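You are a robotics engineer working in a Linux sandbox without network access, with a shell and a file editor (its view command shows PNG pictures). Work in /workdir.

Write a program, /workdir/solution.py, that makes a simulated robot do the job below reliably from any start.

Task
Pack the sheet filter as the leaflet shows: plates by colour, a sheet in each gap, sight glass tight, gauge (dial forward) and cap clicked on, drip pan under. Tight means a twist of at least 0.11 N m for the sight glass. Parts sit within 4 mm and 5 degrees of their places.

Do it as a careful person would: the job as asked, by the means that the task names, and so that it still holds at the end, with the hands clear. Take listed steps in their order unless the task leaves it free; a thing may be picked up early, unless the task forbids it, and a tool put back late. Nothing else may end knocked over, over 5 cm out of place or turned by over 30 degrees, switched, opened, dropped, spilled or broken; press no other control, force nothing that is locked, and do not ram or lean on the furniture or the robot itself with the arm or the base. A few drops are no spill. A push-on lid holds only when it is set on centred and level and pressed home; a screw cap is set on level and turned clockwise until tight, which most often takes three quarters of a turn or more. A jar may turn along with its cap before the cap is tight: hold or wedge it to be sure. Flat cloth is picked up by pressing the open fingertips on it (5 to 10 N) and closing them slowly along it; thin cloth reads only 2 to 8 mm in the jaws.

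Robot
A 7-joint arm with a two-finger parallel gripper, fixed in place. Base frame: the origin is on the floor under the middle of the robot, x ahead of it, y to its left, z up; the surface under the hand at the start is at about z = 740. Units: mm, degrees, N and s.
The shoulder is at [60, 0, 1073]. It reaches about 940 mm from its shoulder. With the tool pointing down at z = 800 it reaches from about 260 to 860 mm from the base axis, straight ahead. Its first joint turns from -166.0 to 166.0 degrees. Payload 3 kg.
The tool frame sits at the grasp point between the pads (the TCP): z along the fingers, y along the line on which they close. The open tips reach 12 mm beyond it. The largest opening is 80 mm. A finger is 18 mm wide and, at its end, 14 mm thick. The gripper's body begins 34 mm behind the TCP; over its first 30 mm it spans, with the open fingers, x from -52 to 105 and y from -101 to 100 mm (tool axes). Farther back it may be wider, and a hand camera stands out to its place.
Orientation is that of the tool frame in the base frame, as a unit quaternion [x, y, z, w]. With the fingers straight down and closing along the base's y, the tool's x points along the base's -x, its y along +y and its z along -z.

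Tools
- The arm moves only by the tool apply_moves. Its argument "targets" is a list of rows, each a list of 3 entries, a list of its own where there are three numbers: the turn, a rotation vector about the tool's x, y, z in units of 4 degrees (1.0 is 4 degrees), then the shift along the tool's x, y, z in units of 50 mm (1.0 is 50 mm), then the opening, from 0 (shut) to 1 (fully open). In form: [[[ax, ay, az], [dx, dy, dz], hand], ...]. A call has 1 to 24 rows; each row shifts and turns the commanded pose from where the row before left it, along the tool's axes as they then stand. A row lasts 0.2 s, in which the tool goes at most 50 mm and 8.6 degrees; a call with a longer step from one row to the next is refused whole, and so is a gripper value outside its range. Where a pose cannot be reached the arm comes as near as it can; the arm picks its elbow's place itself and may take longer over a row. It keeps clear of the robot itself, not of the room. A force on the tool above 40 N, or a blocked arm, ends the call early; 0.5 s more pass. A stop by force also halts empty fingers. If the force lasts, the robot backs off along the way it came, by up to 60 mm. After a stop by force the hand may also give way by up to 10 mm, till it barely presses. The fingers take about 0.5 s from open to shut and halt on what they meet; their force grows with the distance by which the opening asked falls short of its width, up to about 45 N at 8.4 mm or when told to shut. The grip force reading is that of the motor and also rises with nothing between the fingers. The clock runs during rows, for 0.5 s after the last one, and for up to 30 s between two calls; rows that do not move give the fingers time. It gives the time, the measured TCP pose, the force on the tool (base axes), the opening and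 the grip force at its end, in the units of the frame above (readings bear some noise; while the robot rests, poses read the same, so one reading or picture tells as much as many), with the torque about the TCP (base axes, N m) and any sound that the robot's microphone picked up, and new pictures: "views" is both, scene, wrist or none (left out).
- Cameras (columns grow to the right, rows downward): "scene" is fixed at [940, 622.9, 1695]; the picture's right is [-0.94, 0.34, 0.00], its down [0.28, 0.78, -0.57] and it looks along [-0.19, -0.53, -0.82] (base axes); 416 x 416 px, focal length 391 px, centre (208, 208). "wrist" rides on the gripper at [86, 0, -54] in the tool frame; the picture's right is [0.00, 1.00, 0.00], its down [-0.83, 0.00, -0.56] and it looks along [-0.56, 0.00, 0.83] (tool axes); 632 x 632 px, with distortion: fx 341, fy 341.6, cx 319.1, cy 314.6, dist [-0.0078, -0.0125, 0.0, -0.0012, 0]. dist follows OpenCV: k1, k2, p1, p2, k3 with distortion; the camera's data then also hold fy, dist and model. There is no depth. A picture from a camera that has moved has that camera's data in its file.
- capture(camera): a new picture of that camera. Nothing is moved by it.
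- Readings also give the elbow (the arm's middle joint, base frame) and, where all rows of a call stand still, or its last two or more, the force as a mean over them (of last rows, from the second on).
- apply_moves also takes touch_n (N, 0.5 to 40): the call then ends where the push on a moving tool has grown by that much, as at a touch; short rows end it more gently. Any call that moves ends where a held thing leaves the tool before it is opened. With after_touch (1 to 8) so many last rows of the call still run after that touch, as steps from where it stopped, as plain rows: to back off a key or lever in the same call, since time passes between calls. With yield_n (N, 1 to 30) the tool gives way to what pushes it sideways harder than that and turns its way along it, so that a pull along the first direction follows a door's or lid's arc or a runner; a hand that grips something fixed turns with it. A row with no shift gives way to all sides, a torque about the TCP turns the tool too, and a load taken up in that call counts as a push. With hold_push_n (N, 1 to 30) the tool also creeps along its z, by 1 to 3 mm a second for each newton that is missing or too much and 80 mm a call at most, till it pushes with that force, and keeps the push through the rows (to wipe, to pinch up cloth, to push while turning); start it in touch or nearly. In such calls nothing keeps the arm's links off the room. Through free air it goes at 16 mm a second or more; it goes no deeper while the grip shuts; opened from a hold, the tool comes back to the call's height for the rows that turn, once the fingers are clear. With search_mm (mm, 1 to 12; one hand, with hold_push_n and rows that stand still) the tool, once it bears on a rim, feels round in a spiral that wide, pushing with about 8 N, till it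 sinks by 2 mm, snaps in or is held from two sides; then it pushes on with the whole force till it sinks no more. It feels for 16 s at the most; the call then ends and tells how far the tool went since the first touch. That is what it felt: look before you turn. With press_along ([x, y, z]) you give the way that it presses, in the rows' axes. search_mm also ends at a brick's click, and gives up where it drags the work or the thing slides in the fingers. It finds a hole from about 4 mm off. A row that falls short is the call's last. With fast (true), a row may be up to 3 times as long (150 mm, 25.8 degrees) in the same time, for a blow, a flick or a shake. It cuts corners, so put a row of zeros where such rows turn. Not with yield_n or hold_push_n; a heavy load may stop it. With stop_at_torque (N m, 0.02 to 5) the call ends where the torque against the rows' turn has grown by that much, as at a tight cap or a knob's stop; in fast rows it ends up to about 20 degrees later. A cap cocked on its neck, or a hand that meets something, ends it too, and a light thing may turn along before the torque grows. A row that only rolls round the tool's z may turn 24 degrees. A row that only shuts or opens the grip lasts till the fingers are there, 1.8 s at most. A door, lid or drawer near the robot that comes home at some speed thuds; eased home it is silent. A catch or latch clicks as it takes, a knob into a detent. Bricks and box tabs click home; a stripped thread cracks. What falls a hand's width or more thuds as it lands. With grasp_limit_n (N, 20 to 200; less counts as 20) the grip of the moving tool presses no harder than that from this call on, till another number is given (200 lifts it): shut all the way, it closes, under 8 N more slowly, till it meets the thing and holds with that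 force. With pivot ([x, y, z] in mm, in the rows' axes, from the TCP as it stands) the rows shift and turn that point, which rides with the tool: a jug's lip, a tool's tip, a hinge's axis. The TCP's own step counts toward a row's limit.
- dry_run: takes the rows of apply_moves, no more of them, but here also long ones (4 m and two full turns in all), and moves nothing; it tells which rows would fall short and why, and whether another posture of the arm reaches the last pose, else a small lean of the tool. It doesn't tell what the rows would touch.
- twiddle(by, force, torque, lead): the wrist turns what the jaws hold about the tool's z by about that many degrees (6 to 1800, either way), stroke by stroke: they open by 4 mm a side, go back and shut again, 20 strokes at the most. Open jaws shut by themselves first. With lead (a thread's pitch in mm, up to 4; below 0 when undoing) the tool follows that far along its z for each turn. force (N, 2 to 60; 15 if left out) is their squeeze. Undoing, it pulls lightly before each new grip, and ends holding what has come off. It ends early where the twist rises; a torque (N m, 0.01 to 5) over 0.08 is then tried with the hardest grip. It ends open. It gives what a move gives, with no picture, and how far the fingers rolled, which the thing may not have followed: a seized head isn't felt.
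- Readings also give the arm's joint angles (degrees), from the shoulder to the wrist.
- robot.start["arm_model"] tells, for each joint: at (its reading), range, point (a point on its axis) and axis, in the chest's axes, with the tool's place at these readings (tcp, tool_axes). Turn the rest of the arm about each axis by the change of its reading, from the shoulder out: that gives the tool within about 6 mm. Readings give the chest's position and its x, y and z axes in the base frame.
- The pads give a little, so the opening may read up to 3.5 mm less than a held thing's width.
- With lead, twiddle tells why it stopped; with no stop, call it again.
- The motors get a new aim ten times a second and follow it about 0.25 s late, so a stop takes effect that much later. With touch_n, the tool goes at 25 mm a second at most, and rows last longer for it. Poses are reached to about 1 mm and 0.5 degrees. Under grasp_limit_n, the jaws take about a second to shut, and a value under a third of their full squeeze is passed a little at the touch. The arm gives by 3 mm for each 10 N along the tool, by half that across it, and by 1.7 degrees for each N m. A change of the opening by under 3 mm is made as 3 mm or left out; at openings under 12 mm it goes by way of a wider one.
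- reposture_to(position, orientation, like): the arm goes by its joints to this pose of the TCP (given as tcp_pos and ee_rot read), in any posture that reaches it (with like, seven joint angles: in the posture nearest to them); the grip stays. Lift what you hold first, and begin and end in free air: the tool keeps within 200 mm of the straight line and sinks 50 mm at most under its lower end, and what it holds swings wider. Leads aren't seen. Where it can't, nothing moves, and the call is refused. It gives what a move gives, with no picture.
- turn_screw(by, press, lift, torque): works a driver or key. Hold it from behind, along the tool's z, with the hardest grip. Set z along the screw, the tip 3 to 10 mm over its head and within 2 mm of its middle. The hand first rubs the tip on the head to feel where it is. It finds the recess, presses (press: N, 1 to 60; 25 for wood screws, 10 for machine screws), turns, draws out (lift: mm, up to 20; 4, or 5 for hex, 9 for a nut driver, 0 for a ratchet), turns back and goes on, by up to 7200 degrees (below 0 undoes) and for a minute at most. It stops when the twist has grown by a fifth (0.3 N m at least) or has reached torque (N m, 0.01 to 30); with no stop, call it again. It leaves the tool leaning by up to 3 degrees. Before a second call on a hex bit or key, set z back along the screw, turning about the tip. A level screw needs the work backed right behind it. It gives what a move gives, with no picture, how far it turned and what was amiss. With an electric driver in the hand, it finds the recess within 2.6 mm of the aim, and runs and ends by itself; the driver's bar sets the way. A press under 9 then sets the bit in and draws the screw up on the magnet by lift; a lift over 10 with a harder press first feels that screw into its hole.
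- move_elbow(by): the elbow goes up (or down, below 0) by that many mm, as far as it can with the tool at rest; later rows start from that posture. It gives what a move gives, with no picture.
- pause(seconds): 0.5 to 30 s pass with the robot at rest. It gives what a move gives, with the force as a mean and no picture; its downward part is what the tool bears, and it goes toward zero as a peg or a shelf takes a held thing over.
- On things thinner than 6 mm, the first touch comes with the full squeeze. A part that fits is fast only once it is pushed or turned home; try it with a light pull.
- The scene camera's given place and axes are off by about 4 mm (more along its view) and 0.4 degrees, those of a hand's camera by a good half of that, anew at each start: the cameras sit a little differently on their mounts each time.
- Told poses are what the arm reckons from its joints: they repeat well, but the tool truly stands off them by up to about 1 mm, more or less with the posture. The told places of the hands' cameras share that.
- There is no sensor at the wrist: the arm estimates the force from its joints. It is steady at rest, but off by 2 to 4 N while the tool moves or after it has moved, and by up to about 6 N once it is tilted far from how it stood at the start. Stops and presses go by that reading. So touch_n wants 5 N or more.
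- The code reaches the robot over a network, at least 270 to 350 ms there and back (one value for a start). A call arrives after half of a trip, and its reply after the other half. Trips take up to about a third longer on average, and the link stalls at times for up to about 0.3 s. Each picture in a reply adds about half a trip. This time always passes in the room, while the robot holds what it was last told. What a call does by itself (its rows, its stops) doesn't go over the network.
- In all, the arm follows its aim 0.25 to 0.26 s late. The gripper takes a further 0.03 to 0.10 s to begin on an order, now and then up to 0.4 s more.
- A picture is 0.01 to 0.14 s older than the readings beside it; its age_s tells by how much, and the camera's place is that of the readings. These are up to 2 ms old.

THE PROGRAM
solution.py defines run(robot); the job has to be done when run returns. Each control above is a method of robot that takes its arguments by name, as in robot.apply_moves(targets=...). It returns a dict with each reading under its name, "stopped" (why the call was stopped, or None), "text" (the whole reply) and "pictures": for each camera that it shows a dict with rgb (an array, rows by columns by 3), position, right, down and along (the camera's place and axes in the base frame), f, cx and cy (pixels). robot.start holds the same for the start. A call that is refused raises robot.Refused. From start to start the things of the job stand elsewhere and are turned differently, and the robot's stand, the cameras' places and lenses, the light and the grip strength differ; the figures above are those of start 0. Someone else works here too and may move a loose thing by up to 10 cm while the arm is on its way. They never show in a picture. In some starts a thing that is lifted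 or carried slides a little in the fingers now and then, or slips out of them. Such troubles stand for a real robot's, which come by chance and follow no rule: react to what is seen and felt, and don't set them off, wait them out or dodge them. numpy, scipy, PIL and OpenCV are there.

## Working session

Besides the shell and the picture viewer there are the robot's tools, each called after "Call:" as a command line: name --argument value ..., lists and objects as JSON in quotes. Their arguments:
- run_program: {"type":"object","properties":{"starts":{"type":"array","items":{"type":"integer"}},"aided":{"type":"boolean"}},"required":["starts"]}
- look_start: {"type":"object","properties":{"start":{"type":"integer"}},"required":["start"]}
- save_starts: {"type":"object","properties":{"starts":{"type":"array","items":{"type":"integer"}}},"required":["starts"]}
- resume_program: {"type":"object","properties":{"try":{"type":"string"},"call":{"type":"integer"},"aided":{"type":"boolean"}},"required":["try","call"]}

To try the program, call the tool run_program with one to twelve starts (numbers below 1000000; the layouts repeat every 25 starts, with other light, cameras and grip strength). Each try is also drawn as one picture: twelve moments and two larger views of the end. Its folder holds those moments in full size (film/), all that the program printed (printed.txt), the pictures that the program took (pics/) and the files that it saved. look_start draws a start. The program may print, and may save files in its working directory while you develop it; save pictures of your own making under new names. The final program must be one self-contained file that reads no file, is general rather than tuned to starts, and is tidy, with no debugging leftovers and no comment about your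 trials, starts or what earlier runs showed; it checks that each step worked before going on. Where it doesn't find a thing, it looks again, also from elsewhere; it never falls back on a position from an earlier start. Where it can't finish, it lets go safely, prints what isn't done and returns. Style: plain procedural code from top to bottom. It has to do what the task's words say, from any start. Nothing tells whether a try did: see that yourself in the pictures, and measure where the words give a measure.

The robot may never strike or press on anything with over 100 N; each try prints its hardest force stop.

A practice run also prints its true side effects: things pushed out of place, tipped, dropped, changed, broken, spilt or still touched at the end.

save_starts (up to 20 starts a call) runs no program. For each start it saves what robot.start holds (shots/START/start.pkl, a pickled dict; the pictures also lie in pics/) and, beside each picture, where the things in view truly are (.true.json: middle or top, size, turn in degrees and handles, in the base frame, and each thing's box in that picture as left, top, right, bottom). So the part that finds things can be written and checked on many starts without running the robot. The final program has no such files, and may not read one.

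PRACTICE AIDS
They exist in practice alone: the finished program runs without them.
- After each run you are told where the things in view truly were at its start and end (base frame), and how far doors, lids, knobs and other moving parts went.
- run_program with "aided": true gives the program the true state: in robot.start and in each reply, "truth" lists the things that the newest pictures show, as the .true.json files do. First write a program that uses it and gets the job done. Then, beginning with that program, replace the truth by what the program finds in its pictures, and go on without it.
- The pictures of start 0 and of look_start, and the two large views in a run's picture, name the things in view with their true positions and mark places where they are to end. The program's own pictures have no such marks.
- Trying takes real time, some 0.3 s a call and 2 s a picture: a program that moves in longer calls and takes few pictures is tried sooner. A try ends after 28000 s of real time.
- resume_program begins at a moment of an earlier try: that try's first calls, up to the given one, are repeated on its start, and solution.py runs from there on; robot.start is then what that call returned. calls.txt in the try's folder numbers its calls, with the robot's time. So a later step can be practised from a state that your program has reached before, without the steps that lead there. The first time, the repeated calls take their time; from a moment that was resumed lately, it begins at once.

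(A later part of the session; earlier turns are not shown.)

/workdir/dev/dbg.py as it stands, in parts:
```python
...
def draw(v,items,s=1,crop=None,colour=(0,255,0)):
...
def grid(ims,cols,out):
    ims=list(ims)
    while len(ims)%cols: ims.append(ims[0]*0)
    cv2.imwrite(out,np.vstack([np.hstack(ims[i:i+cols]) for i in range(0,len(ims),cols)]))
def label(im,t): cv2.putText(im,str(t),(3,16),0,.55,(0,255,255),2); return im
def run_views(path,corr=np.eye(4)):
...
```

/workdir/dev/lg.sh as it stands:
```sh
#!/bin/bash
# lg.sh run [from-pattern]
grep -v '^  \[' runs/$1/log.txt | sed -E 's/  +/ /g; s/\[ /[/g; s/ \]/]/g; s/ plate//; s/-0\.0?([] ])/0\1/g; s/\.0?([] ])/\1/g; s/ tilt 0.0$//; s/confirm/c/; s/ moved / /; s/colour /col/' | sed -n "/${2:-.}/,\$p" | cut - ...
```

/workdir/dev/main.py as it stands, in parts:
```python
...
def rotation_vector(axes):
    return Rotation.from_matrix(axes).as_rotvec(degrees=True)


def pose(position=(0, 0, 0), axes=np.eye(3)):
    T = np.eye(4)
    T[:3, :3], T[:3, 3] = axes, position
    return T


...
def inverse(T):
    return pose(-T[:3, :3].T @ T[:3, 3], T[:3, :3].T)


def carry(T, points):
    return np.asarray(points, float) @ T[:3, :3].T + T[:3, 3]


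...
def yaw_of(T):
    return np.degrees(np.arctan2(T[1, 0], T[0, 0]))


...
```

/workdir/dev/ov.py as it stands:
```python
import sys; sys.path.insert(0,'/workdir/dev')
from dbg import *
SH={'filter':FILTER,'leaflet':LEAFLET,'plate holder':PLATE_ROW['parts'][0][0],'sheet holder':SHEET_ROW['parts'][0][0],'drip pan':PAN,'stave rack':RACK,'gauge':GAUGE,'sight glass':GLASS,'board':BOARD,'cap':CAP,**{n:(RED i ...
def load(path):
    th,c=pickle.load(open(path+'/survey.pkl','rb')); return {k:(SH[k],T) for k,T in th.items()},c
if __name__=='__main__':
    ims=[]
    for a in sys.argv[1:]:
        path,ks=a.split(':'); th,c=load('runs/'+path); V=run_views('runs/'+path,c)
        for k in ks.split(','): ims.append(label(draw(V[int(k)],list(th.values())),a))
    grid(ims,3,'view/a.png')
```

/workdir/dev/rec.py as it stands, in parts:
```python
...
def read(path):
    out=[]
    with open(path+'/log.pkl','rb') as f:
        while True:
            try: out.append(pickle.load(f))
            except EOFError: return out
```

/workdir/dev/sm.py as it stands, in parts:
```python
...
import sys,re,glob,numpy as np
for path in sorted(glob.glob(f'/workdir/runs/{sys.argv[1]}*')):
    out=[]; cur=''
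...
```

View /workdir/start0/pics/000_scene.png

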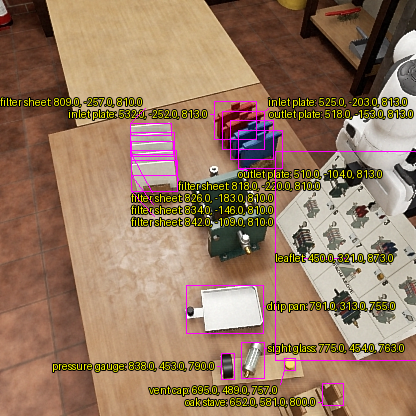

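```bash
cd /workdir; cat > dev/kv.py <<'E'
"""kv.py run [idx,...]: list or draw kept fits"""
import sys; sys.path.insert(0,'/workdir/dev')
from ov import *
def kept(path):
    out=[]
    with open(path+'/kept.pkl','rb') as f:
        while True:
            try: out.append(pickle.load(f))
            except EOFError: return out
def getall(run):
    path='/workdir/runs/'+run; th,c=load(path); V=run_views(path,c); L=read(path)
    # call number ignoring refusals
    n=0; num={}
    for i,(nm,k,r) in enumerate(L):
        if i and not isinstance(r,str): n+=1
        num[i]=n
    for v in V: v['n']=num[v['call']]
    K=kept(path)
    return [(tag,max((v for v in V if v['n']<=n),key=lambda v:v['n']),name,poses,{k:(SH[k],T) for k,T in t.items()}) for tag,n,name,poses,t in K],V
if __name__=='__main__':
    K,V=getall(sys.argv[1])
    if len(sys.argv)==2: print(' | '.join(f"{i}:{k[0][0]} {k[2].replace(' plate','').replace('sheet ','s')} [{k[1]['n']}]" for i,k in enumerate(K)))
    else:
        ims=[label(draw(K[i][1],[(SH[K[i][2]],K[i][3][0])]),f"{i} {K[i][0]} {K[i][2]}") for i in map(int,sys.argv[2].split(','))]
        grid(ims,min(3,len(ims)),'/workdir/view/a.png')
E
python3 dev/kv.py 019_start5
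```

```text
0:c first red [35] | 1:h first red [41] | 2:c first red [47] | 3:c second red [50] | 4:h second red [57] | 5:c second red [63] | 6:c first blue [66] | 7:h first blue [73] | 8:c first blue [79] | 9:c second blue [82] | 10:h second blue [89] | 11:c second blue [95] | 12:c s1 [98] | 13:c s1 [109] | 14:c s1 [114] | 15:h s1 [120] | 16:c s1 [126] | 17:c s2 [129] | 18:h s2 [136] | 19:c s2 [142] | 20:c s3 [145] | 21:h s3 [152] | 22:h s3 [159] | 23:h s3 [166] | 24:h s3 [173] | 25:h s3 [182] | 26:h s3 [193] | 27:c s3 [205] | 28:c s3 [208] | 29:h s3 [215] | 30:h s3 [222] | 31:h s3 [229] | 32:h s3 [236] | 33:h s3 [245] | 34:h s3 [254] | 35:c s3 [264] | 36:c s3 [267] | 37:h s3 [274] | 38:h s3 [281] | 39:h s3 [288] | 40:h s3 [295] | 41:h s3 [302] | 42:h s3 [311] | 43:h s3 [320] | 44:h s3 [327] | 45:c s3 [341] | 46:c s3 [344] | 47:h s3 [351] | 48:h s3 [358] | 49:h s3 [365] | 50:h s3 [372] | 51:h s3 [379] | 52:h s3 [388] | 53:h s3 [399] | 54:h s3 [408] | 55:c s3 [424] | 56:c s3 [429] | 57:h s3 [436] | 58:c s3 [442] | 59:c s4 [445] | 60:h s4 [452] | 61:c s4 [458] | 62:c s5 [461] | 63:h s5 [468] | 64:h s5 [475] | 65:c s5 [483] | 66:c gauge [488] | 67:c gauge [491] | 68:h gauge [498] | 69:h gauge [503] | 70:h gauge [508] | 71:h gauge [513] | 72:h gauge [521] | 73:h gauge [532] | 74:c gauge [542] | 75:c gauge [553] | 76:h gauge [560] | 77:h gauge [568] | 78:h gauge [576] | 79:h gauge [584] | 80:h gauge [592] | 81:h gauge [603] | 82:c gauge [613] | 83:c gauge [619] | 84:c gauge [625] | 85:c gauge [628] | 86:h gauge [635] | 87:h gauge [643] | 88:h gauge [651] | 89:h gauge [659] | 90:h gauge [667] | 91:c gauge [677] | 92:c gauge [703] | 93:c gauge [714] | 94:c gauge [720]
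```

```bash
cd /workdir; python3 dev/kv.py 019_start5 18,21,24,47,68,86; sed -n '/^plan gauge/,$p' runs/019_start5/log.txt | sed -n 1,24p | cut -c1-230
```

```text
plan gauge: direct 57 best 57 of 1 here 40 there 108
  [489] 842.8 apply n2  [859.9, -115.2, 891.4] F [-0.7, -1.6, -0.8] w 45.8 0.0 q [-11, 53, 0, 69, 26, 45, -65] mean force: [-0.7, -1.63, -0.86]
  [490] 844.0 repos n0  [865.8, -111.9, 850.0] F [-1.6, -0.6, -1.2] w 45.8 0.0 q [-12, 57, 2, 69, 35, 40, -76]
  [491] capture wrist
confirm1 gauge moved [1.3 0.2] colour 0.76 0.64 [ 371.6 -105.7   12.2] yaw -4.8 tilt 0.2
  [492] 845.8 apply n1  [871.5, -106.1, 831.7] F [-1.4, 0.4, 0.7] w 45.8 0.1 q [-11, 60, 2, 66, 35, 40, -75]
  [493] 847.9 apply n3 {'touch_n': 8} [883.1, -96.3, 805.5] F [-1.1, -1.0, -2.1] w 45.8 0.0 q [-10, 66, 2, 60, 34, 40, -74]
  [494] 849.3 apply n2  [883.0, -96.4, 805.6] F [-1.5, -1.0, -1.6] w 21.6 42.6 q [-10, 66, 2, 60, 34, 40, -74] mean force: [-1.29, -1.02, -1.72]
  [495] 850.7 apply n3  [882.7, -96.1, 850.0] F [-1.0, -0.2, -1.0] w 21.4 43.5 q [-10, 60, 1, 63, 33, 42, -72]
  [496] 853.5 repos n0  [470.0, -372.2, 1002.4] F [0.6, -0.2, -1.1] w 21.4 43.0 q [-45, 6, -5, 124, 38, 55, -120]
  [497] 854.8 repos n0  [465.5, -365.3, 955.3] F [-2.3, -0.3, -0.8] w 21.4 42.8 q [-45, 11, -5, 124, 39, 55, -121]
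  [498] capture wrist
in hand gauge 0.10 [0.1 0.  0.4] [ 0.  0. -0.]
  [499] 856.4 apply n1  [465.3, -365.6, 955.2] F [-2.0, -0.1, -0.9] w 21.4 43.0 q [-45, 11, -5, 124, 39, 55, -121] mean force: [-2.04, -0.1, -0.97]
  [500] 857.8 apply n3  [464.4, -367.1, 938.5] F [-7.0, 6.7, 32.0] w 21.4 42.2 q [-49, 12, 0, 124, 39, 53, -122] heard: snap
  [501] 874.9 apply n20 {'hold_push_n': 28, 'press_along': [0.49999999999954653, -0.0, 0.8660254037847004], 'search_mm': 4} [460.2, -367.2, 938.0] F [3.1, -3.3, 3.0] w 21.4 43.0 q [-48, 12, -1, 125, 39, 52, -122] mean force: [0.49
no snap at 27.8
  [502] 875.9 apply n1  [463.2, -364.7, 951.5] F [-0.8, -0.3, 0.5] w 21.4 43.4 q [-48, 11, -2, 124, 37, 55, -119]
  [503] capture wrist
in hand gauge 0.13 [0.1 0.  0.2] [ 0.   0.1 -0. ]
  [504] 877.4 apply n1  [464.4, -363.8, 951.7] F [-1.9, -0.5, -1.0] w 21.4 43.5 q [-48, 11, -2, 124, 37, 55, -119]
  [505] 879.0 apply n3  [464.7, -368.0, 945.2] F [-1.1, 0.0, 0.5] w 21.4 43.2 q [-48, 12, -2, 124, 38, 54, -120] stops so far: 1, the hardest at 51 N stopped in row 3: the force on the tool passed its limit at 51 N (the readings a
  [506] 887.8 apply n20 {'hold_push_n': 28, 'press_along': [0.4966353257286793, -0.012318299086381185, 0.8678718872886637], 'search_mm': 4} [470.9, -370.4, 934.1] F [0.5, -1.3, 2.2] w 21.4 43.1 q [-49, 15, -2, 122, 40, 55, -122] m
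no snap at 23.9
```

View /workdir/view/a.png

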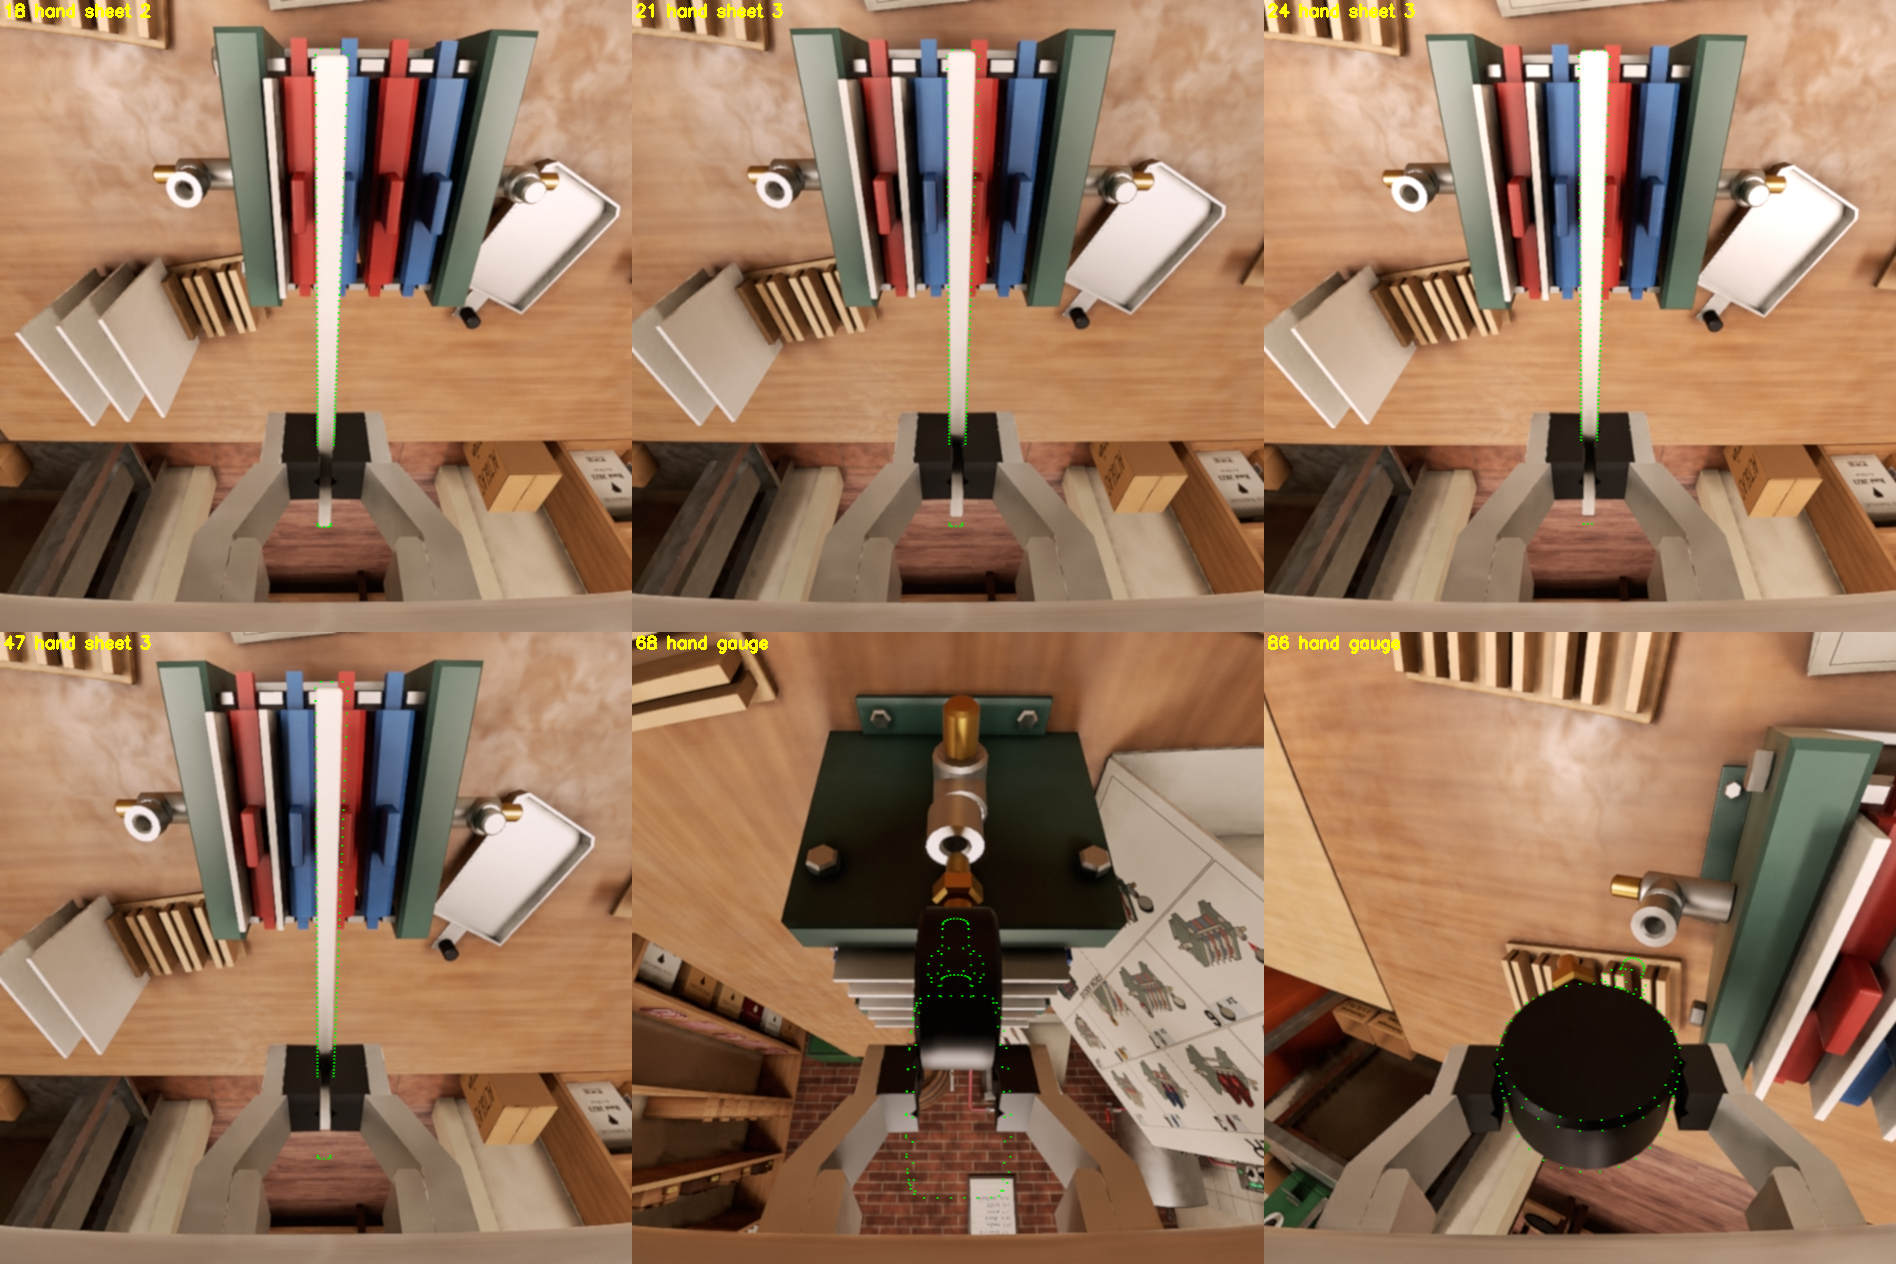

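```bash
cd /workdir; dev/lg.sh 019_start9 "plan first red" | head -75; python3 dev/kv.py 019_start9; cat runs/019_start9/printed.txt | tail -5
```

```text
plan first red: direct 49 best 49 of 1 here 16 there 36
c1 first red [0.5 0] col0.90 0.87 [-347.5 70.7 10] yaw 21
in hand first red 0.82 [-0.1 0 0.3] [0 0.2 0]
set down left 0.0
c1 first red [0.2 0.3] col0.99 0.81 [-39.5 -0.1 39.8] yaw 0
off 0.5 0.0
plan second red: direct 26 best 26 of 1 here 20 there 36
c1 second red [0.3 0.1] col0.91 0.82 [-300.5 88.1 10] yaw 21
in hand second red 0.94 [-0.3 0 0.1] [0 0.1 0]
set down left 0.0
c1 second red [0.9 0.3] col0.99 0.64 [13.2 0.6 40.1] yaw -0.2 tilt 0.4
off 0.4 0.4
plan first blue: direct 47 best 47 of 1 here 20 there 20
c1 first blue [0.1 0.1] col0.87 0.86 [-253.8 106.3 10] yaw 20.9
in hand first blue 0.91 [0 0 0.2] [0 -0.1 0]
set down left 1.6
c1 first blue [0.3 0.1] col0.93 0.84 [-12.8 -0.1 40] yaw 0.1 tilt 0.2
off 0.3 0.2
plan second blue: direct 53 best 53 of 1 here 20 there 20
c1 second blue [0.3 0.1] col0.91 0.83 [-207 124.1 10] yaw 21
in hand second blue 0.93 [0.2 0 0.4] [0 0 0]
set down left 0.0
c1 second blue [1.8 0.7] col0.99 0.70 [38.8 1.5 40.4] yaw 0 tilt 0.7
off 0.8 0.7
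plan sheet 1: direct 40 best 40 of 1 here 68 there 48
c1 sheet 1 [0.4 0.1] col0.91 1.00 [-250 -160.7 10] yaw 6.9
in hand sheet 1 0.96 [0.4 0 0] [0 -0.1 0]
set down left 2.0
c1 sheet 1 [0.2 0.2] col0.91 1.00 [-52.9 -0.3 40.4] yaw 0.1 tilt 0.3
off 1 0.3
plan sheet 2: direct 39 best 39 of 1 here 68 there 44
c1 sheet 2 [0.4 0.1] col0.91 1.00 [-212.2 -156.8 10] yaw 6.7
in hand sheet 2 1.00 [0.4 0 0] [0 -0.2 0.1]
set down left 90.7
in hand sheet 2 1.00 [-0.2 0 0.1] [0 0.2 0]
set down left 90.8
in hand sheet 2 0.98 [0.6 0 -0.2] [0 -0.3 0]
set down left 89.3
in hand sheet 2 1.00 [-0.5 0 0.1] [0 0.4 0]
set down left 91.7
in hand sheet 2 0.99 [0 0 0] [0 0.1 0]
set down left 0.0
c1 sheet 2 [0.2 0.5] col0.91 1.00 [-25.3 -2.2 39.9] yaw 0.2 tilt 0.2
off 2.3 0.2
plan sheet 3: direct 40 best 40 of 1 here 66 there 44
c1 sheet 3 [0.3 0.1] col0.91 0.98 [-174.3 -152.1 10] yaw 6.7
in hand sheet 3 0.98 [0.5 0 -0.1] [0 -0.3 0]
set down left 90.2
in hand sheet 3 0.98 [-0.3 0 0.1] [0 0.3 0]
set down left 89.4
in hand sheet 3 0.98 [0.4 0 -0.1] [0 -0.2 0]
set down left 89.5
in hand sheet 3 0.99 [-0.5 0 0.1] [0 0.4 0]
set down left 91.4
in hand sheet 3 0.98 [0.4 0 -0.1] [0 -0.1 0]
set down left 1.6
c1 sheet 3 [0.2 0.4] col0.91 0.98 [0.3 -2.7 40.1] yaw -0.2 tilt 0.1
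off 2.7 0.2
plan sheet 4: direct 41 best 41 of 1 here 58 there 48
c1 sheet 4 [0.4 0.1] col0.91 1.00 [-136.8 -147.6 10] yaw 6.7
in hand sheet 4 0.98 [0.5 0 -0.2] [0 -0.3 0.1]
set down left 88.6
in hand sheet 4 0.99 [-0.1 0 0] [0 0.1 0]
set down left 89.6
in hand sheet 4 0.98 [-0.2 0 0] [0 0.2 0]
set down left 2.3
c1 sheet 4 [0.2 0.4] col0.91 0.98 [24.6 -1.4 40.5] yaw 0.2 tilt 0.1
off 2 0.2
plan sheet 5: direct 34 best 34 of 1 here 56 there 48
c1 sheet 5 [0.3 0.1] col0.91 1.00 [-99 -143.1 10] yaw 6.8
in hand sheet 5 0.98 [0.4 0 -0.4] [0 -0.3 0]
set down left 89.0
in hand sheet 5 0.99 [-0.3 0 -0.1] [0 0.2 0]
set down left 89.2
in hand sheet 5 0.98 [0.2 0 -0.1] [0 -0.1 0]
0:c first red [35] | 1:h first red [41] | 2:c first red [47] | 3:c second red [50] | 4:h second red [57] | 5:c second red [63] | 6:c first blue [66] | 7:h first blue [73] | 8:c first blue [81] | 9:c second blue [84] | 10:h second blue [91] | 11:c second blue [97] | 12:c s1 [100] | 13:h s1 [106] | 14:c s1 [112] | 15:c s2 [115] | 16:h s2 [122] | 17:h s2 [129] | 18:h s2 [136] | 19:h s2 [143] | 20:h s2 [150] | 21:c s2 [156] | 22:c s3 [159] | 23:h s3 [166] | 24:h s3 [173] | 25:h s3 [180] | 26:h s3 [187] | 27:h s3 [194] | 28:c s3 [200] | 29:c s4 [203] | 30:h s4 [210] | 31:h s4 [217] | 32:h s4 [224] | 33:c s4 [232] | 34:c s5 [235] | 35:h s5 [242] | 36:h s5 [249] | 37:h s5 [256] | 38:h s5 [263] | 39:h s5 [270] | 40:c s5 [276] | 41:c gauge [282] | 42:c gauge [285] | 43:h gauge [294] | 44:c gauge [302] | 45:c sight glass [309] | 46:c sight glass [312] | 47:h sight glass [319] | 48:c sight glass [329] | 49:c sight glass [332] | 50:h sight glass [339] | 51:c sight glass [348] | 52:c cap [354] | 53:c cap [359] | 54:h cap [365] | 55:c cap [371] | 56:c drip pan [376] | 57:c drip pan [383] | 58:h drip pan [391] | 59:c drip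 pan [397] | 60:c drip pan [402] | 61:c drip pan [405] | 62:c drip pan [416]
The filter is packed.
577
```

```bash
cd /workdir; cat > /tmp/a.py <<'E'
import sys; sys.path.insert(0,'/workdir/dev')
from kv import *
K,V=getall('019_start9')
ims=[]
for i in (21,28,40):
    tag,v,name,poses,th=K[i]
    its=[th['filter']]+[th[n] for n in PLATES]+[(SHEET,poses[0])]
    ims.append(draw(v,its,1))
grid(ims,3,'/workdir/view/a.png')
L=read('/workdir/runs/019_start9')
F=K[0][4]['filter'][1]
for l in open('/workdir/runs/019_start9/log.txt'):
    if l.startswith(('  [12','  [13','  [15')) and 'touch' in l: print(l[:260].rstrip())
print(F.round(3))
E
python3 /tmp/a.py
```

```text
  [125] 277.2 apply n12 {'touch_n': 8} [633.5, 90.9, 986.2] F [-2.1, 0.0, 1.3] w 3.2 37.9 q [11, 11, -2, 118, 1, 51, -171] stopped in row 4: the force on the tool changed by as much as was asked; the commanded pose now lies on the row's line, as far along as t
  [127] 279.7 apply n10 {'touch_n': 8} [634.4, 91.2, 987.5] F [0.1, 0.0, 0.5] w 3.2 38.2 q [11, 11, -2, 117, 0, 52, -171] stopped in row 2: the force on the tool changed by as much as was asked; the commanded pose now lies on the row's line, as far along as th
  [132] 286.1 apply n12 {'touch_n': 8} [634.1, 89.4, 986.3] F [-0.9, -1.1, 0.7] w 3.2 38.5 q [10, 11, -2, 118, 1, 52, -172] stopped in row 4: the force on the tool changed by as much as was asked; the commanded pose now lies on the row's line, as far along as
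  [134] 288.6 apply n10 {'touch_n': 8} [634.8, 90.5, 987.6] F [-1.3, -1.0, 0.1] w 3.2 37.9 q [10, 11, -1, 118, 0, 51, -171] stopped in row 2: the force on the tool changed by as much as was asked; the commanded pose now lies on the row's line, as far along as
  [139] 295.3 apply n12 {'touch_n': 8} [633.5, 91.9, 985.6] F [-0.6, -1.8, 0.7] w 3.2 38.4 q [10, 11, -1, 118, 0, 52, -171] stopped in row 4: the force on the tool changed by as much as was asked; the commanded pose now lies on the row's line, as far along as
  [153] 316.6 apply n12 {'touch_n': 8} [631.9, 90.7, 898.1] F [-1.6, -1.6, 4.7] w 3.2 38.5 q [8, 19, 1, 121, -1, 41, -171]
[[ -0.      1.      0.    662.414]
 [ -1.     -0.      0.     64.876]
 [  0.      0.      1.    740.   ]
 [  0.      0.      0.      1.   ]]
```

View /workdir/view/a.png

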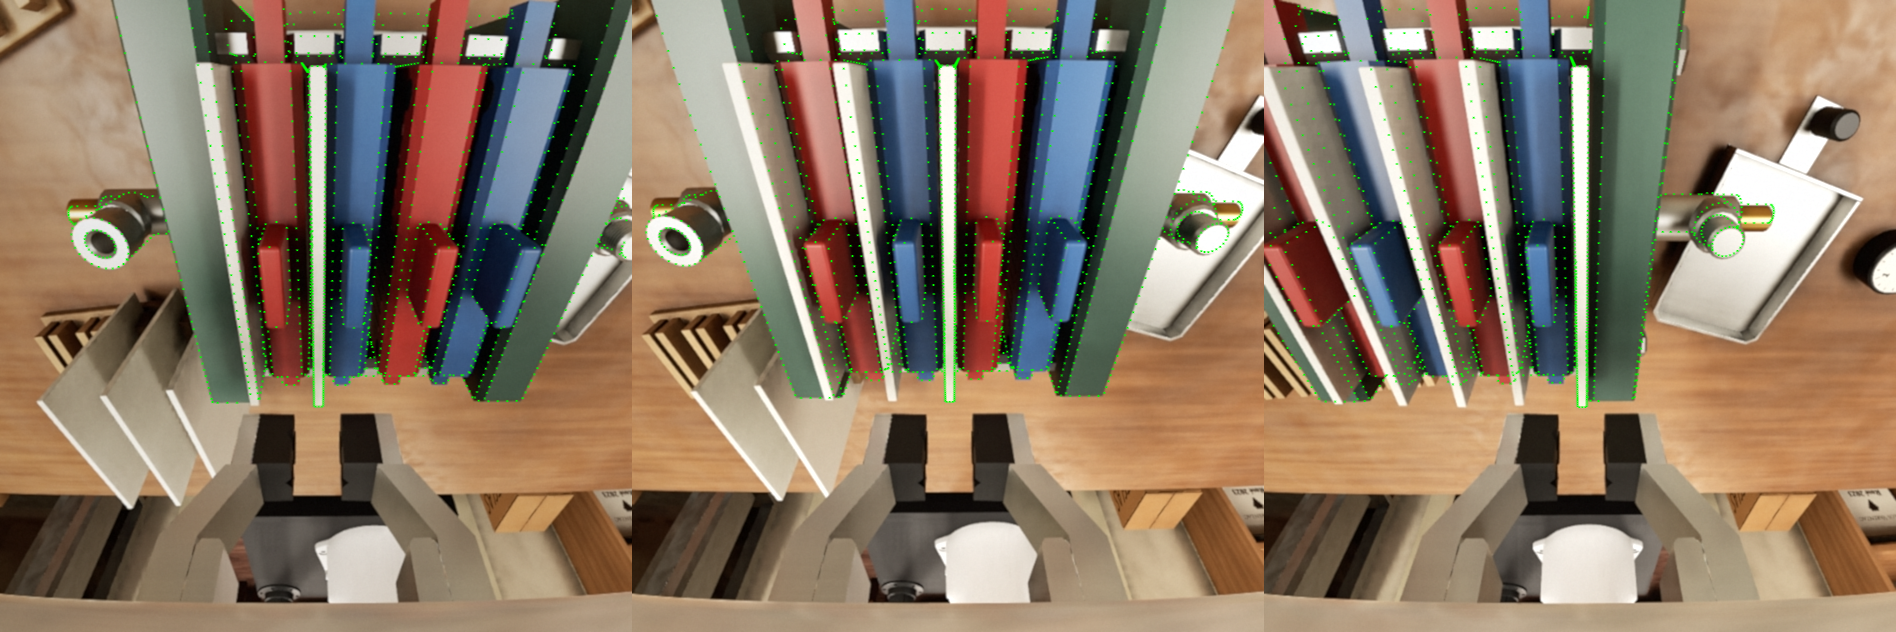

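```bash
cd /workdir; cat > /tmp/a.py <<'E'
import sys; sys.path.insert(0,'/workdir/dev')
from kv import *
np.set_printoptions(precision=2,suppress=True)
def tp(r): return pose(r['tcp_pos'],Rotation.from_quat(r['ee_rot']).as_matrix())
for run in sys.argv[1:]:
  K,V=getall(run); L=[x for x in read('/workdir/runs/'+run) if not isinstance(x[2],str)]
  F=K[0][4]['filter'][1]; print(run,F[:3,3],yaw_of(F)); last=None
  for j,(tag,v,name,poses,th) in enumerate(K):
    if name not in SHEETS[1:3]: continue
    if tag=='confirm':
        n=v['n']; seen=poses[0]
        shut=[i for i in range(n+1,n+6) if L[i][2].get('grip_width',99)<6]
        if shut: G=inverse(tp(L[shut[0]][2]))@seen; print(name,'grip',(inverse(G))[:3,3])
    else:
        n=v['n']; i=[i for i in range(n+1,n+8) if 'touch_n' in L[i][1]][0]
        H=inverse(v['tool'])@poses[0]
        for lab,T in (('pic',v['tool']),('pre',tp(L[i-1][2])),('end',tp(L[i][2]))):
            A=inverse(F)@T@G; B=inverse(F)@T@H
            print('   ',lab,'rigid foot',A[:3,3],rotation_vector(A[:3,:3]),'fit foot',B[:3,3],rotation_vector(B[:3,:3]))
E
python3 /tmp/a.py 019_start9 | head -34; grep -n -i -A12 'truly\|true' runs/019_start9/printed.txt | head -30; ls runs/019_start9/pics | head -5; cat start0/pics/000_scene.true.json 2>/dev/null | head -c 600
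```

```text
019_start9 [662.41  64.88 740.  ] -90.0034651827934
sheet 2 grip [ -0.45 -28.17 118.5 ]
    pic rigid foot [-24.72   0.95 179.62] [ 0.03 -0.27 -0.21] fit foot [-25.74   0.66 179.73] [-0.22 -0.03 -0.09]
    pre rigid foot [-25.18   0.07 158.02] [ 0.44 -0.12 -0.29] fit foot [-26.2   -0.23 158.14] [ 0.19  0.11 -0.16]
    end rigid foot [-25.18  -0.07 127.87] [ 0.33 -0.12 -0.29] fit foot [-26.2   -0.36 127.98] [ 0.08  0.11 -0.16]
    pic rigid foot [-24.95   0.56 180.16] [ 0.5  -0.25 -0.2 ] fit foot [-25.98   0.53 180.31] [ 0.47 -0.02 -0.1 ]
    pre rigid foot [-24.79   0.46 157.85] [ 0.1   0.22 -0.29] fit foot [-25.81   0.43 158.  ] [ 0.07  0.46 -0.19]
    end rigid foot [-24.16  -0.18 127.79] [-0.01  0.11 -0.28] fit foot [-25.18  -0.2  127.94] [-0.04  0.34 -0.19]
    pic rigid foot [-23.37  -0.59 179.75] [-0.28 -0.56  0.14] fit foot [-24.4  -0.7 179.9] [-0.63 -0.33  0.23]
    pre rigid foot [-25.64  -0.67 158.  ] [-0.01 -0.46  0.06] fit foot [-26.66  -0.78 158.15] [-0.37 -0.23  0.15]
    end rigid foot [-25.64  -0.77 127.1 ] [-0.01 -0.46  0.06] fit foot [-26.66  -0.88 127.25] [-0.37 -0.23  0.15]
    pic rigid foot [-25.86   0.44 180.64] [ 0.33 -0.54  0.13] fit foot [-26.88   0.65 180.84] [ 0.38 -0.31  0.22]
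    pre rigid foot [-24.64   2.37 158.63] [ 0.45 -0.46  0.06] fit foot [-25.67   2.58 158.84] [ 0.5  -0.23  0.14]
    end rigid foot [-24.54   3.27 130.03] [ 0.45 -0.46  0.06] fit foot [-25.57   3.48 130.24] [ 0.5  -0.23  0.14]
    pic rigid foot [-23.85   1.93 180.31] [-0.04 -0.58  0.12] fit foot [-24.87   2.37 180.55] [ 0.12 -0.35  0.2 ]
    pre rigid foot [-24.24  -2.31 158.35] [-0.13 -0.46  0.06] fit foot [-25.26  -1.87 158.59] [ 0.04 -0.24  0.14]
    end rigid foot [-24.2   -2.85  39.49] [-0.24 -0.58  0.06] fit foot [-25.23  -2.4   39.73] [-0.07 -0.35  0.14]
sheet 3 grip [ -0.05 -27.86 118.3 ]
    pic rigid foot [ -0.88  -0.33 179.98] [0.21 0.16 0.07] fit foot [ -0.43  -0.5  179.87] [-0.19 -0.05 -0.05]
    pre rigid foot [ -0.95  -0.05 158.82] [ 0.24  0.34 -0.04] fit foot [ -0.5   -0.22 158.71] [-0.16  0.12 -0.16]
    end rigid foot [ -0.75  -0.92 126.71] [ 0.01  0.34 -0.04] fit foot [ -0.31  -1.09 126.59] [-0.39  0.12 -0.16]
    pic rigid foot [ -0.04   0.63 180.4 ] [ 0.49 -0.17  0.62] fit foot [  0.41   0.77 180.32] [ 0.39 -0.38  0.47]
    pre rigid foot [  0.43   0.79 158.98] [ 0.36 -0.01  0.42] fit foot [  0.88   0.93 158.9 ] [ 0.25 -0.23  0.28]
    end rigid foot [  0.51   0.11 128.26] [ 0.13 -0.12  0.54] fit foot [  0.96   0.26 128.19] [ 0.02 -0.34  0.39]
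    pic rigid foot [  0.67  -0.27 179.86] [-0.06  0.17  0.12] fit foot [  1.12  -0.16 179.8 ] [-0.38 -0.05 -0.04]
    pre rigid foot [ -1.85  -0.79 157.8 ] [-0.22  0.34 -0.04] fit foot [ -1.41  -0.69 157.74] [-0.54  0.12 -0.19]
    end rigid foot [ -1.65  -0.89 127.  ] [-0.22  0.34 -0.04] fit foot [ -1.21  -0.79 126.94] [-0.54  0.12 -0.19]
    pic rigid foot [ -0.51   0.49 180.38] [ 0.72 -0.03  0.06] fit foot [ -0.06   0.86 180.37] [ 0.77 -0.25 -0.1 ]
    pre rigid foot [  0.46   2.04 157.75] [-0.1  -0.01 -0.04] fit foot [  0.91   2.41 157.74] [-0.05 -0.23 -0.2 ]
    end rigid foot [ -0.04   1.44 130.55] [-0.1  -0.01 -0.04] fit foot [  0.41   1.81 130.54] [-0.05 -0.23 -0.2 ]
    pic rigid foot [ -0.12   1.27 179.69] [-0.39  0.08 -0.04] fit foot [  0.33   1.72 179.69] [-0.48 -0.15 -0.21]
    pre rigid foot [  0.14  -3.03 158.14] [-0.33  0.22 -0.15] fit foot [  0.59  -2.58 158.14] [-0.43 -0.   -0.31]
    end rigid foot [-0.16 -3.23 39.84] [-0.33  0.22 -0.15] fit foot [ 0.29 -2.78 39.84] [-0.43 -0.   -0.31]
000_scene.json
000_scene.png
000_wrist.json
000_wrist.png
002_wrist.json
```

```bash
cd /workdir; cat > /tmp/a.py <<'E'
import sys; sys.path.insert(0,'/workdir/dev')
from kv import *
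ims=[]
for run,i in (('019_start9',28),('019_start9',2),('019_start5',58),('019_start5',2)):
    K,V=getall(run)
    tag,v,name,poses,th=K[i]; F=th['filter'][1]
    its=[th['filter']]+[(SH[name],poses[0])]
    c=[carry(F,(0,s*64,131)) for s in (1,-1)]
    c=min(c,key=lambda p:np.linalg.norm(p-v['eye'][:3,3]))
    print((inverse(F)@v['eye'])[:3,3].round(), carry(inverse(F),c))
    im=draw(v,its,3,(c,900)); ims.append(label(im[250:650].copy(),run+name))
    rat,T=fit([v],FILTER,F,[t for k,t in th.items() if k!='filter'],(3,3,3,1,1,1)); print(rat,(inverse(F)@T)[:3,3].round(1),rotation_vector((inverse(F)@T)[:3,:3]).round(2))
grid(ims,2,'/workdir/view/a.png')
E
python3 /tmp/a.py; grep -n 'frame\|filter' runs/019_start9/printed.txt | head; ls runs/019_start9
```

```text
[  1.  54. 262.] [  0.  64. 131.]
0.04424742102753591 [-0.1 -0.   0. ] [ 0.15 -0.05 -0.08]
[ -39. -103.  246.] [  0. -64. 131.]
0.4123714277601622 [-0.2 -0.2  0.1] [-0.03 -0.08 -0.  ]
[ -2.  57. 263.] [-2.84217094e-14  6.40000000e+01  1.31000000e+02]
0.039735627747638336 [-0.  -0.  -0.4] [ 0.12  0.06 -0.03]
[-41.  84. 260.] [-2.84217094e-14  6.40000000e+01  1.31000000e+02]
0.23156573526088947 [ 0.2 -0.1 -0.2] [ 0.1  -0.05 -0.02]
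1:The filter is packed.
calls.txt
film
film.png
kept.pkl
log.pkl
log.txt
pics
printed.txt
solution.py
survey.pkl
```

View /workdir/view/a.png

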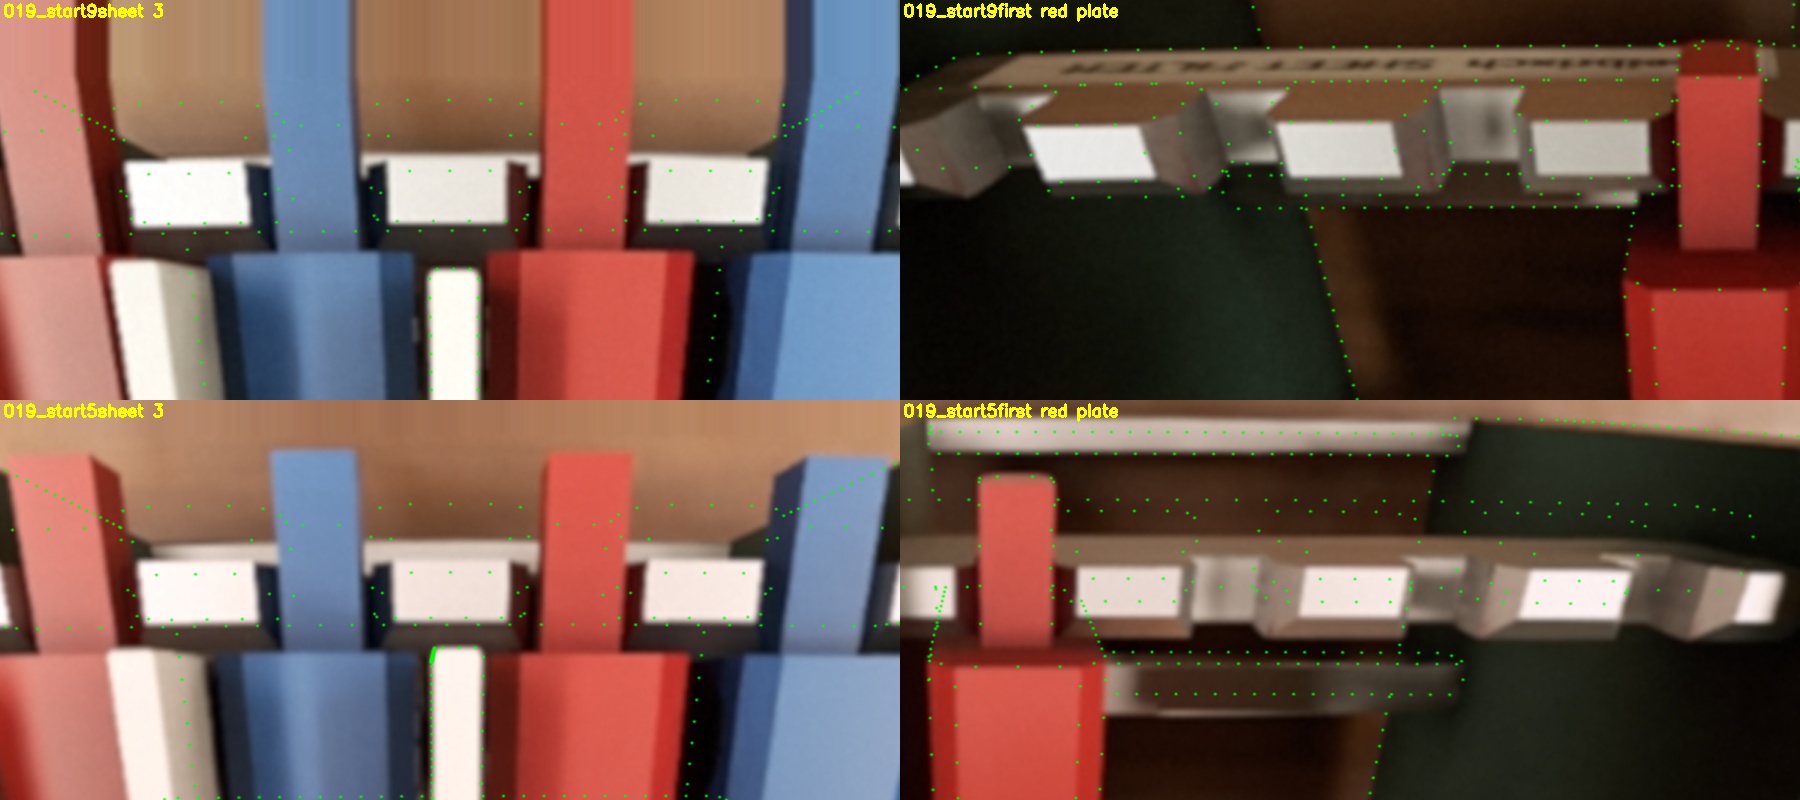

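```bash
cd /workdir; cat > /tmp/a.py <<'E'
import sys; sys.path.insert(0,'/workdir/dev')
from kv import *
np.set_printoptions(precision=1,suppress=True)
def tp(r): return pose(r['tcp_pos'],Rotation.from_quat(r['ee_rot']).as_matrix())
for run in sys.argv[1:]:
  K,V=getall(run); L=[x for x in read('/workdir/runs/'+run) if not isinstance(x[2],str)]
  F=K[0][4]['filter'][1]; print(run,F[:3,3],yaw_of(F)); last=None
  for j,(tag,v,name,poses,th) in enumerate(K):
    if name not in SHEETS or (run[-1]=='5' and 24<j<57): continue
    if tag=='confirm':
        n=v['n']; seen=poses[0]
        shut=[i for i in range(n+1,n+6) if L[i][2].get('grip_width',99)<6]
        if shut: G=inverse(tp(L[shut[0]][2]))@seen; print(name,'grip',(inverse(G))[:3,3],(inverse(G))[:3,0])
    else:
        n=v['n']; i=[i for i in range(n+1,n+8) if 'touch_n' in L[i][1]][0]
        H=inverse(v['tool'])@poses[0]; T=tp(L[i][2])
        A=inverse(F)@T@G; B=inverse(F)@T@H
        print('   rigid',A[:3,3],rotation_vector(A[:3,:3]),'fit',B[:3,3],np.array(L[i][2]['ft_force'])@F[:3,:3])
E
python3 /tmp/a.py 018_start4 019_start5; ls shots/9/pics; python3 -c "
import json
for t in json.load(open('shots/9/pics/000_scene.true.json'))[:9]: print(t)" | cut -c1-250
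```

```text
000_scene.json
000_scene.png
000_scene.true.json
000_wrist.json
000_wrist.png
000_wrist.true.jsonTraceback (most recent call last):
  File "/tmp/a.py", line 6, in <module>
    K,V=getall(run); L=[x for x in read('/workdir/runs/'+run) if not isinstance(x[2],str)]
        ~~~~~~^^^^^
  File "/workdir/dev/kv.py", line 18, in getall
    K=kept(path)
  File "/workdir/dev/kv.py", line 6, in kept
    with open(path+'/kept.pkl','rb') as f:
         ~~~~^^^^^^^^^^^^^^^^^^^^^^^
FileNotFoundError: [Errno 2] No such file or directory: '/workdir/runs/018_start4/kept.pkl'
Traceback (most recent call last):
  File "<string>", line 3, in <module>
    for t in json.load(open('shots/9/pics/000_scene.true.json'))[:9]: print(t)
             ~~~~~~~~~~~~~~~~~~~~~~~~~~~~~~~~~~~~~~~~~~~~~~~~~~~^^^^
KeyError: slice(None, 9, None)
```

```bash
cd /workdir; python3 /tmp/a.py 019_start5; python3 -c "
import json
d=json.load(open('shots/9/pics/000_scene.true.json')); print(d.keys())
for k,v in d.items():
  if isinstance(v,list):
    for t in v[:12]: print(t)" | cut -c1-220; grep -c . runs/018_start4/log.txt; grep 'set down' runs/018_start4/log.txt | tr '\n' ' '
```

```text
019_start5 [ 546.4 -284.4  740. ] 45.03130507471136
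sheet 1 grip [ -0.4 -27.9 118. ] [ 0.  1. -0.]
sheet 1 grip [ -0.2 -27.8 118.1] [-0.  1.  0.]
   rigid [-52.5  -1.8  40.3] [-0.4  0.1  0. ] fit [-52.3  -1.   40.1] [-0.7 -0.1  4.8]
sheet 2 grip [ -0.2 -27.7 117.5] [ 0.  1. -0.]
   rigid [-26.9  -0.3  40.2] [0.3 0.1 0.4] fit [-26.9  -0.6  39.5] [0.6 0.6 2.8]
sheet 3 grip [ -0.2 -28.  118.6] [ 0.  1. -0.]
   rigid [ -0.5   1.6 131.3] [0.8 0.2 0.2] fit [ -0.4   0.2 131.2] [0.8 0.7 0. ]
   rigid [  1.    1.2 131.5] [ 0.9  0.3 -0.2] fit [  1.   -0.2 131. ] [-1.1  1.9  1.4]
   rigid [ 0.5  1.1 45.4] [ 1.2 -0.2  0.2] fit [ 0.5 -0.5 44.4] [-0.5 -0.1  0.2]
   rigid [-0.5  1.6 49.2] [0.8 0.3 0.1] fit [-0.4 -0.6 47.9] [ 0.4 -2.  -1.6]
   rigid [ 0.2  0.6 40.4] [0.5 0.  0. ] fit [ 0.3 -0.  40.4] [ 0.2 -0.4 -1.4]
sheet 4 grip [  0.1 -27.9 118.2] [0. 1. 0.]
   rigid [25.8 -1.1 40. ] [ 0.1  0.  -0.2] fit [25.9 -0.9 39.8] [ 1.  -2.5  5.1]
sheet 5 grip [ -0.3 -28.1 118.4] [0. 1. 0.]
   rigid [ 51.8  -1.1 126. ] [0.6 0.  0.2] fit [ 51.2  -1.4 126.3] [-0.6  0.5 -0.5]
   rigid [53.5 -0.5 49.2] [ 0.2 -0.   0.1] fit [52.9 -0.7 49.1] [-1.3 -4.4  2.2]
dict_keys(['time_s', 'things'])
{'name': 'inlet plate', 'centre': [733.0, 412.0, 813.0], 'size': [20.0, 152.0, 126.0], 'yaw': -69.0, 'tilt': 0, 'foot_top_z': [750.0, 876.0], 'box': [42, 249, 99, 306]}
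{'name': 'outlet plate', 'centre': [769.0, 319.0, 813.0], 'size': [20.0, 152.0, 126.0], 'yaw': -69.0, 'tilt': 0, 'foot_top_z': [750.0, 876.0], 'box': [74, 225, 128, 279]}
{'name': 'inlet plate', 'centre': [751.0, 366.0, 813.0], 'size': [20.0, 152.0, 126.0], 'yaw': -69.0, 'tilt': 0, 'foot_top_z': [750.0, 876.0], 'box': [58, 236, 114, 292]}
{'name': 'outlet plate', 'centre': [787.0, 272.0, 813.0], 'size': [20.0, 152.0, 126.0], 'yaw': -69.0, 'tilt': 0, 'foot_top_z': [750.0, 876.0], 'box': [88, 214, 141, 267]}
{'name': 'filter sheet', 'centre': [501.0, 315.0, 810.0], 'size': [4.0, 120.0, 120.0], 'yaw': -83.0, 'tilt': 0, 'foot_top_z': [750.0, 870.0], 'box': [148, 276, 194, 351]}
{'name': 'filter sheet', 'centre': [506.0, 277.0, 810.0], 'size': [4.0, 120.0, 120.0], 'yaw': -83.0, 'tilt': 0, 'foot_top_z': [750.0, 870.0], 'box': [162, 266, 207, 340]}
{'name': 'filter sheet', 'centre': [510.0, 239.0, 810.0], 'size': [4.0, 120.0, 120.0], 'yaw': -83.0, 'tilt': 0, 'foot_top_z': [750.0, 870.0], 'box': [176, 258, 221, 329]}
{'name': 'filter sheet', 'centre': [515.0, 202.0, 810.0], 'size': [4.0, 120.0, 120.0], 'yaw': -83.0, 'tilt': 0, 'foot_top_z': [750.0, 870.0], 'box': [189, 249, 233, 318]}
{'name': 'filter sheet', 'centre': [519.0, 164.0, 810.0], 'size': [4.0, 120.0, 120.0], 'yaw': -83.0, 'tilt': 0, 'foot_top_z': [750.0, 870.0], 'box': [201, 241, 245, 309]}
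{'name': 'drip pan', 'centre': [619.0, -124.0, 755.0], 'size': [104.0, 186.0, 30.0], 'yaw': 73.0, 'tilt': 0, 'foot_top_z': [740.0, 770.0], 'box': [257, 207, 307, 254]}
{'name': 'pressure gauge', 'centre': [594.0, -254.0, 752.0], 'size': [50.0, 22.0, 77.0], 'yaw': -17.0, 'tilt': 91, 'foot_top_z': [740.0, 764.0], 'box': [297, 208, 321, 223]}
{'name': 'sight glass', 'centre': [713.0, -286.0, 776.0], 'size': [32.0, 32.0, 78.0], 'yaw': -79.0, 'tilt': 69, 'foot_top_z': [747.0, 804.0], 'box': [276, 180, 299, 200]}
547
set down left 0.0 set down left 0.0 set down left 0.0 set down left 0.0 set down left 1.2 set down left 1.7 set down left 0.0 set down left 1.7 set down left 0.0 set down left 0.0 
```

```bash
cd /workdir; dev/lg.sh 019_start3 "c2 gauge" | head -24; cat > /tmp/a.py <<'E'
import sys; sys.path.insert(0,'/workdir/dev')
from kv import *
K,V=getall('019_start3')
ids=[i for i,k in enumerate(K) if k[2]=='sight glass']; print(ids)
ims=[]
for i in (ids[0],ids[-1]):
    tag,v,name,poses,th=K[i]
    j=[k for k,w in enumerate(V) if w is v][0]
    for w in (V[j-1],v): ims.append(draw(w,[(GLASS,poses[0]),th['board'],th['cap']],2,(carry(poses[0],GLASS['middle']),460)))
grid(ims,4,'/workdir/view/a.png')
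E
python3 /tmp/a.py
```

```text
c2 gauge [2.8 3.3] col0.94 0.83 [362.3 -69 12.5] yaw 10.7 tilt 0.2
plan gauge: direct 8 best 8 of 1 here 84 there 122
c1 gauge [0.2 0.2] col0.97 0.86 [362.1 -69.1 12.5] yaw 10.9 tilt 0.2
in hand gauge 0.79 [0.1 0.1 0.1] [0 -0.5 0]
c1 gauge [0.6 0.9] col0.55 0.65 [-114.2 -1.3 116.5] yaw -0.3 tilt 1.0
off 0.8 1.0
c2 sight glass [3.3 6.2] col0.56 0.35 [389.9 -10.3 22.8] yaw -125.7 tilt 94.2
sight glass 0.54 [381.3 -18.3 23.6] yaw -130 tilt 90.5
plan sight glass: direct inf best inf of 29 here 10 there 1
TROUBLE there is no way to hold the sight glass
c2 sight glass [0.3 0.6] col0.69 0.70 [381.2 -18.2 23.9] yaw -129.6 tilt 90.5
off 269.4 90.5
plan sight glass: direct inf best inf of 29 here 10 there 1
TROUBLE there is no way to hold the sight glass
c2 sight glass [0.2 1.3] col0.71 0.69 [381.3 -18.3 23.8] yaw -129.7 tilt 90.3
off 269.4 90.3
plan sight glass: direct inf best inf of 29 here 10 there 1
TROUBLE there is no way to hold the sight glass
c2 sight glass [0.3 0.8] col0.70 0.73 [381.1 -18.6 23.7] yaw -129.9 tilt 90.4
off 269.4 90.4
plan sight glass: direct inf best inf of 29 here 8 there 1
TROUBLE there is no way to hold the sight glass
c2 sight glass [0.3 1.1] col0.71 0.71 [381.3 -18.5 23.5] yaw -130 tilt 90.5
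off 269.8 90.5
[31, 32, 33, 34, 35, 36, 37, 38]
```

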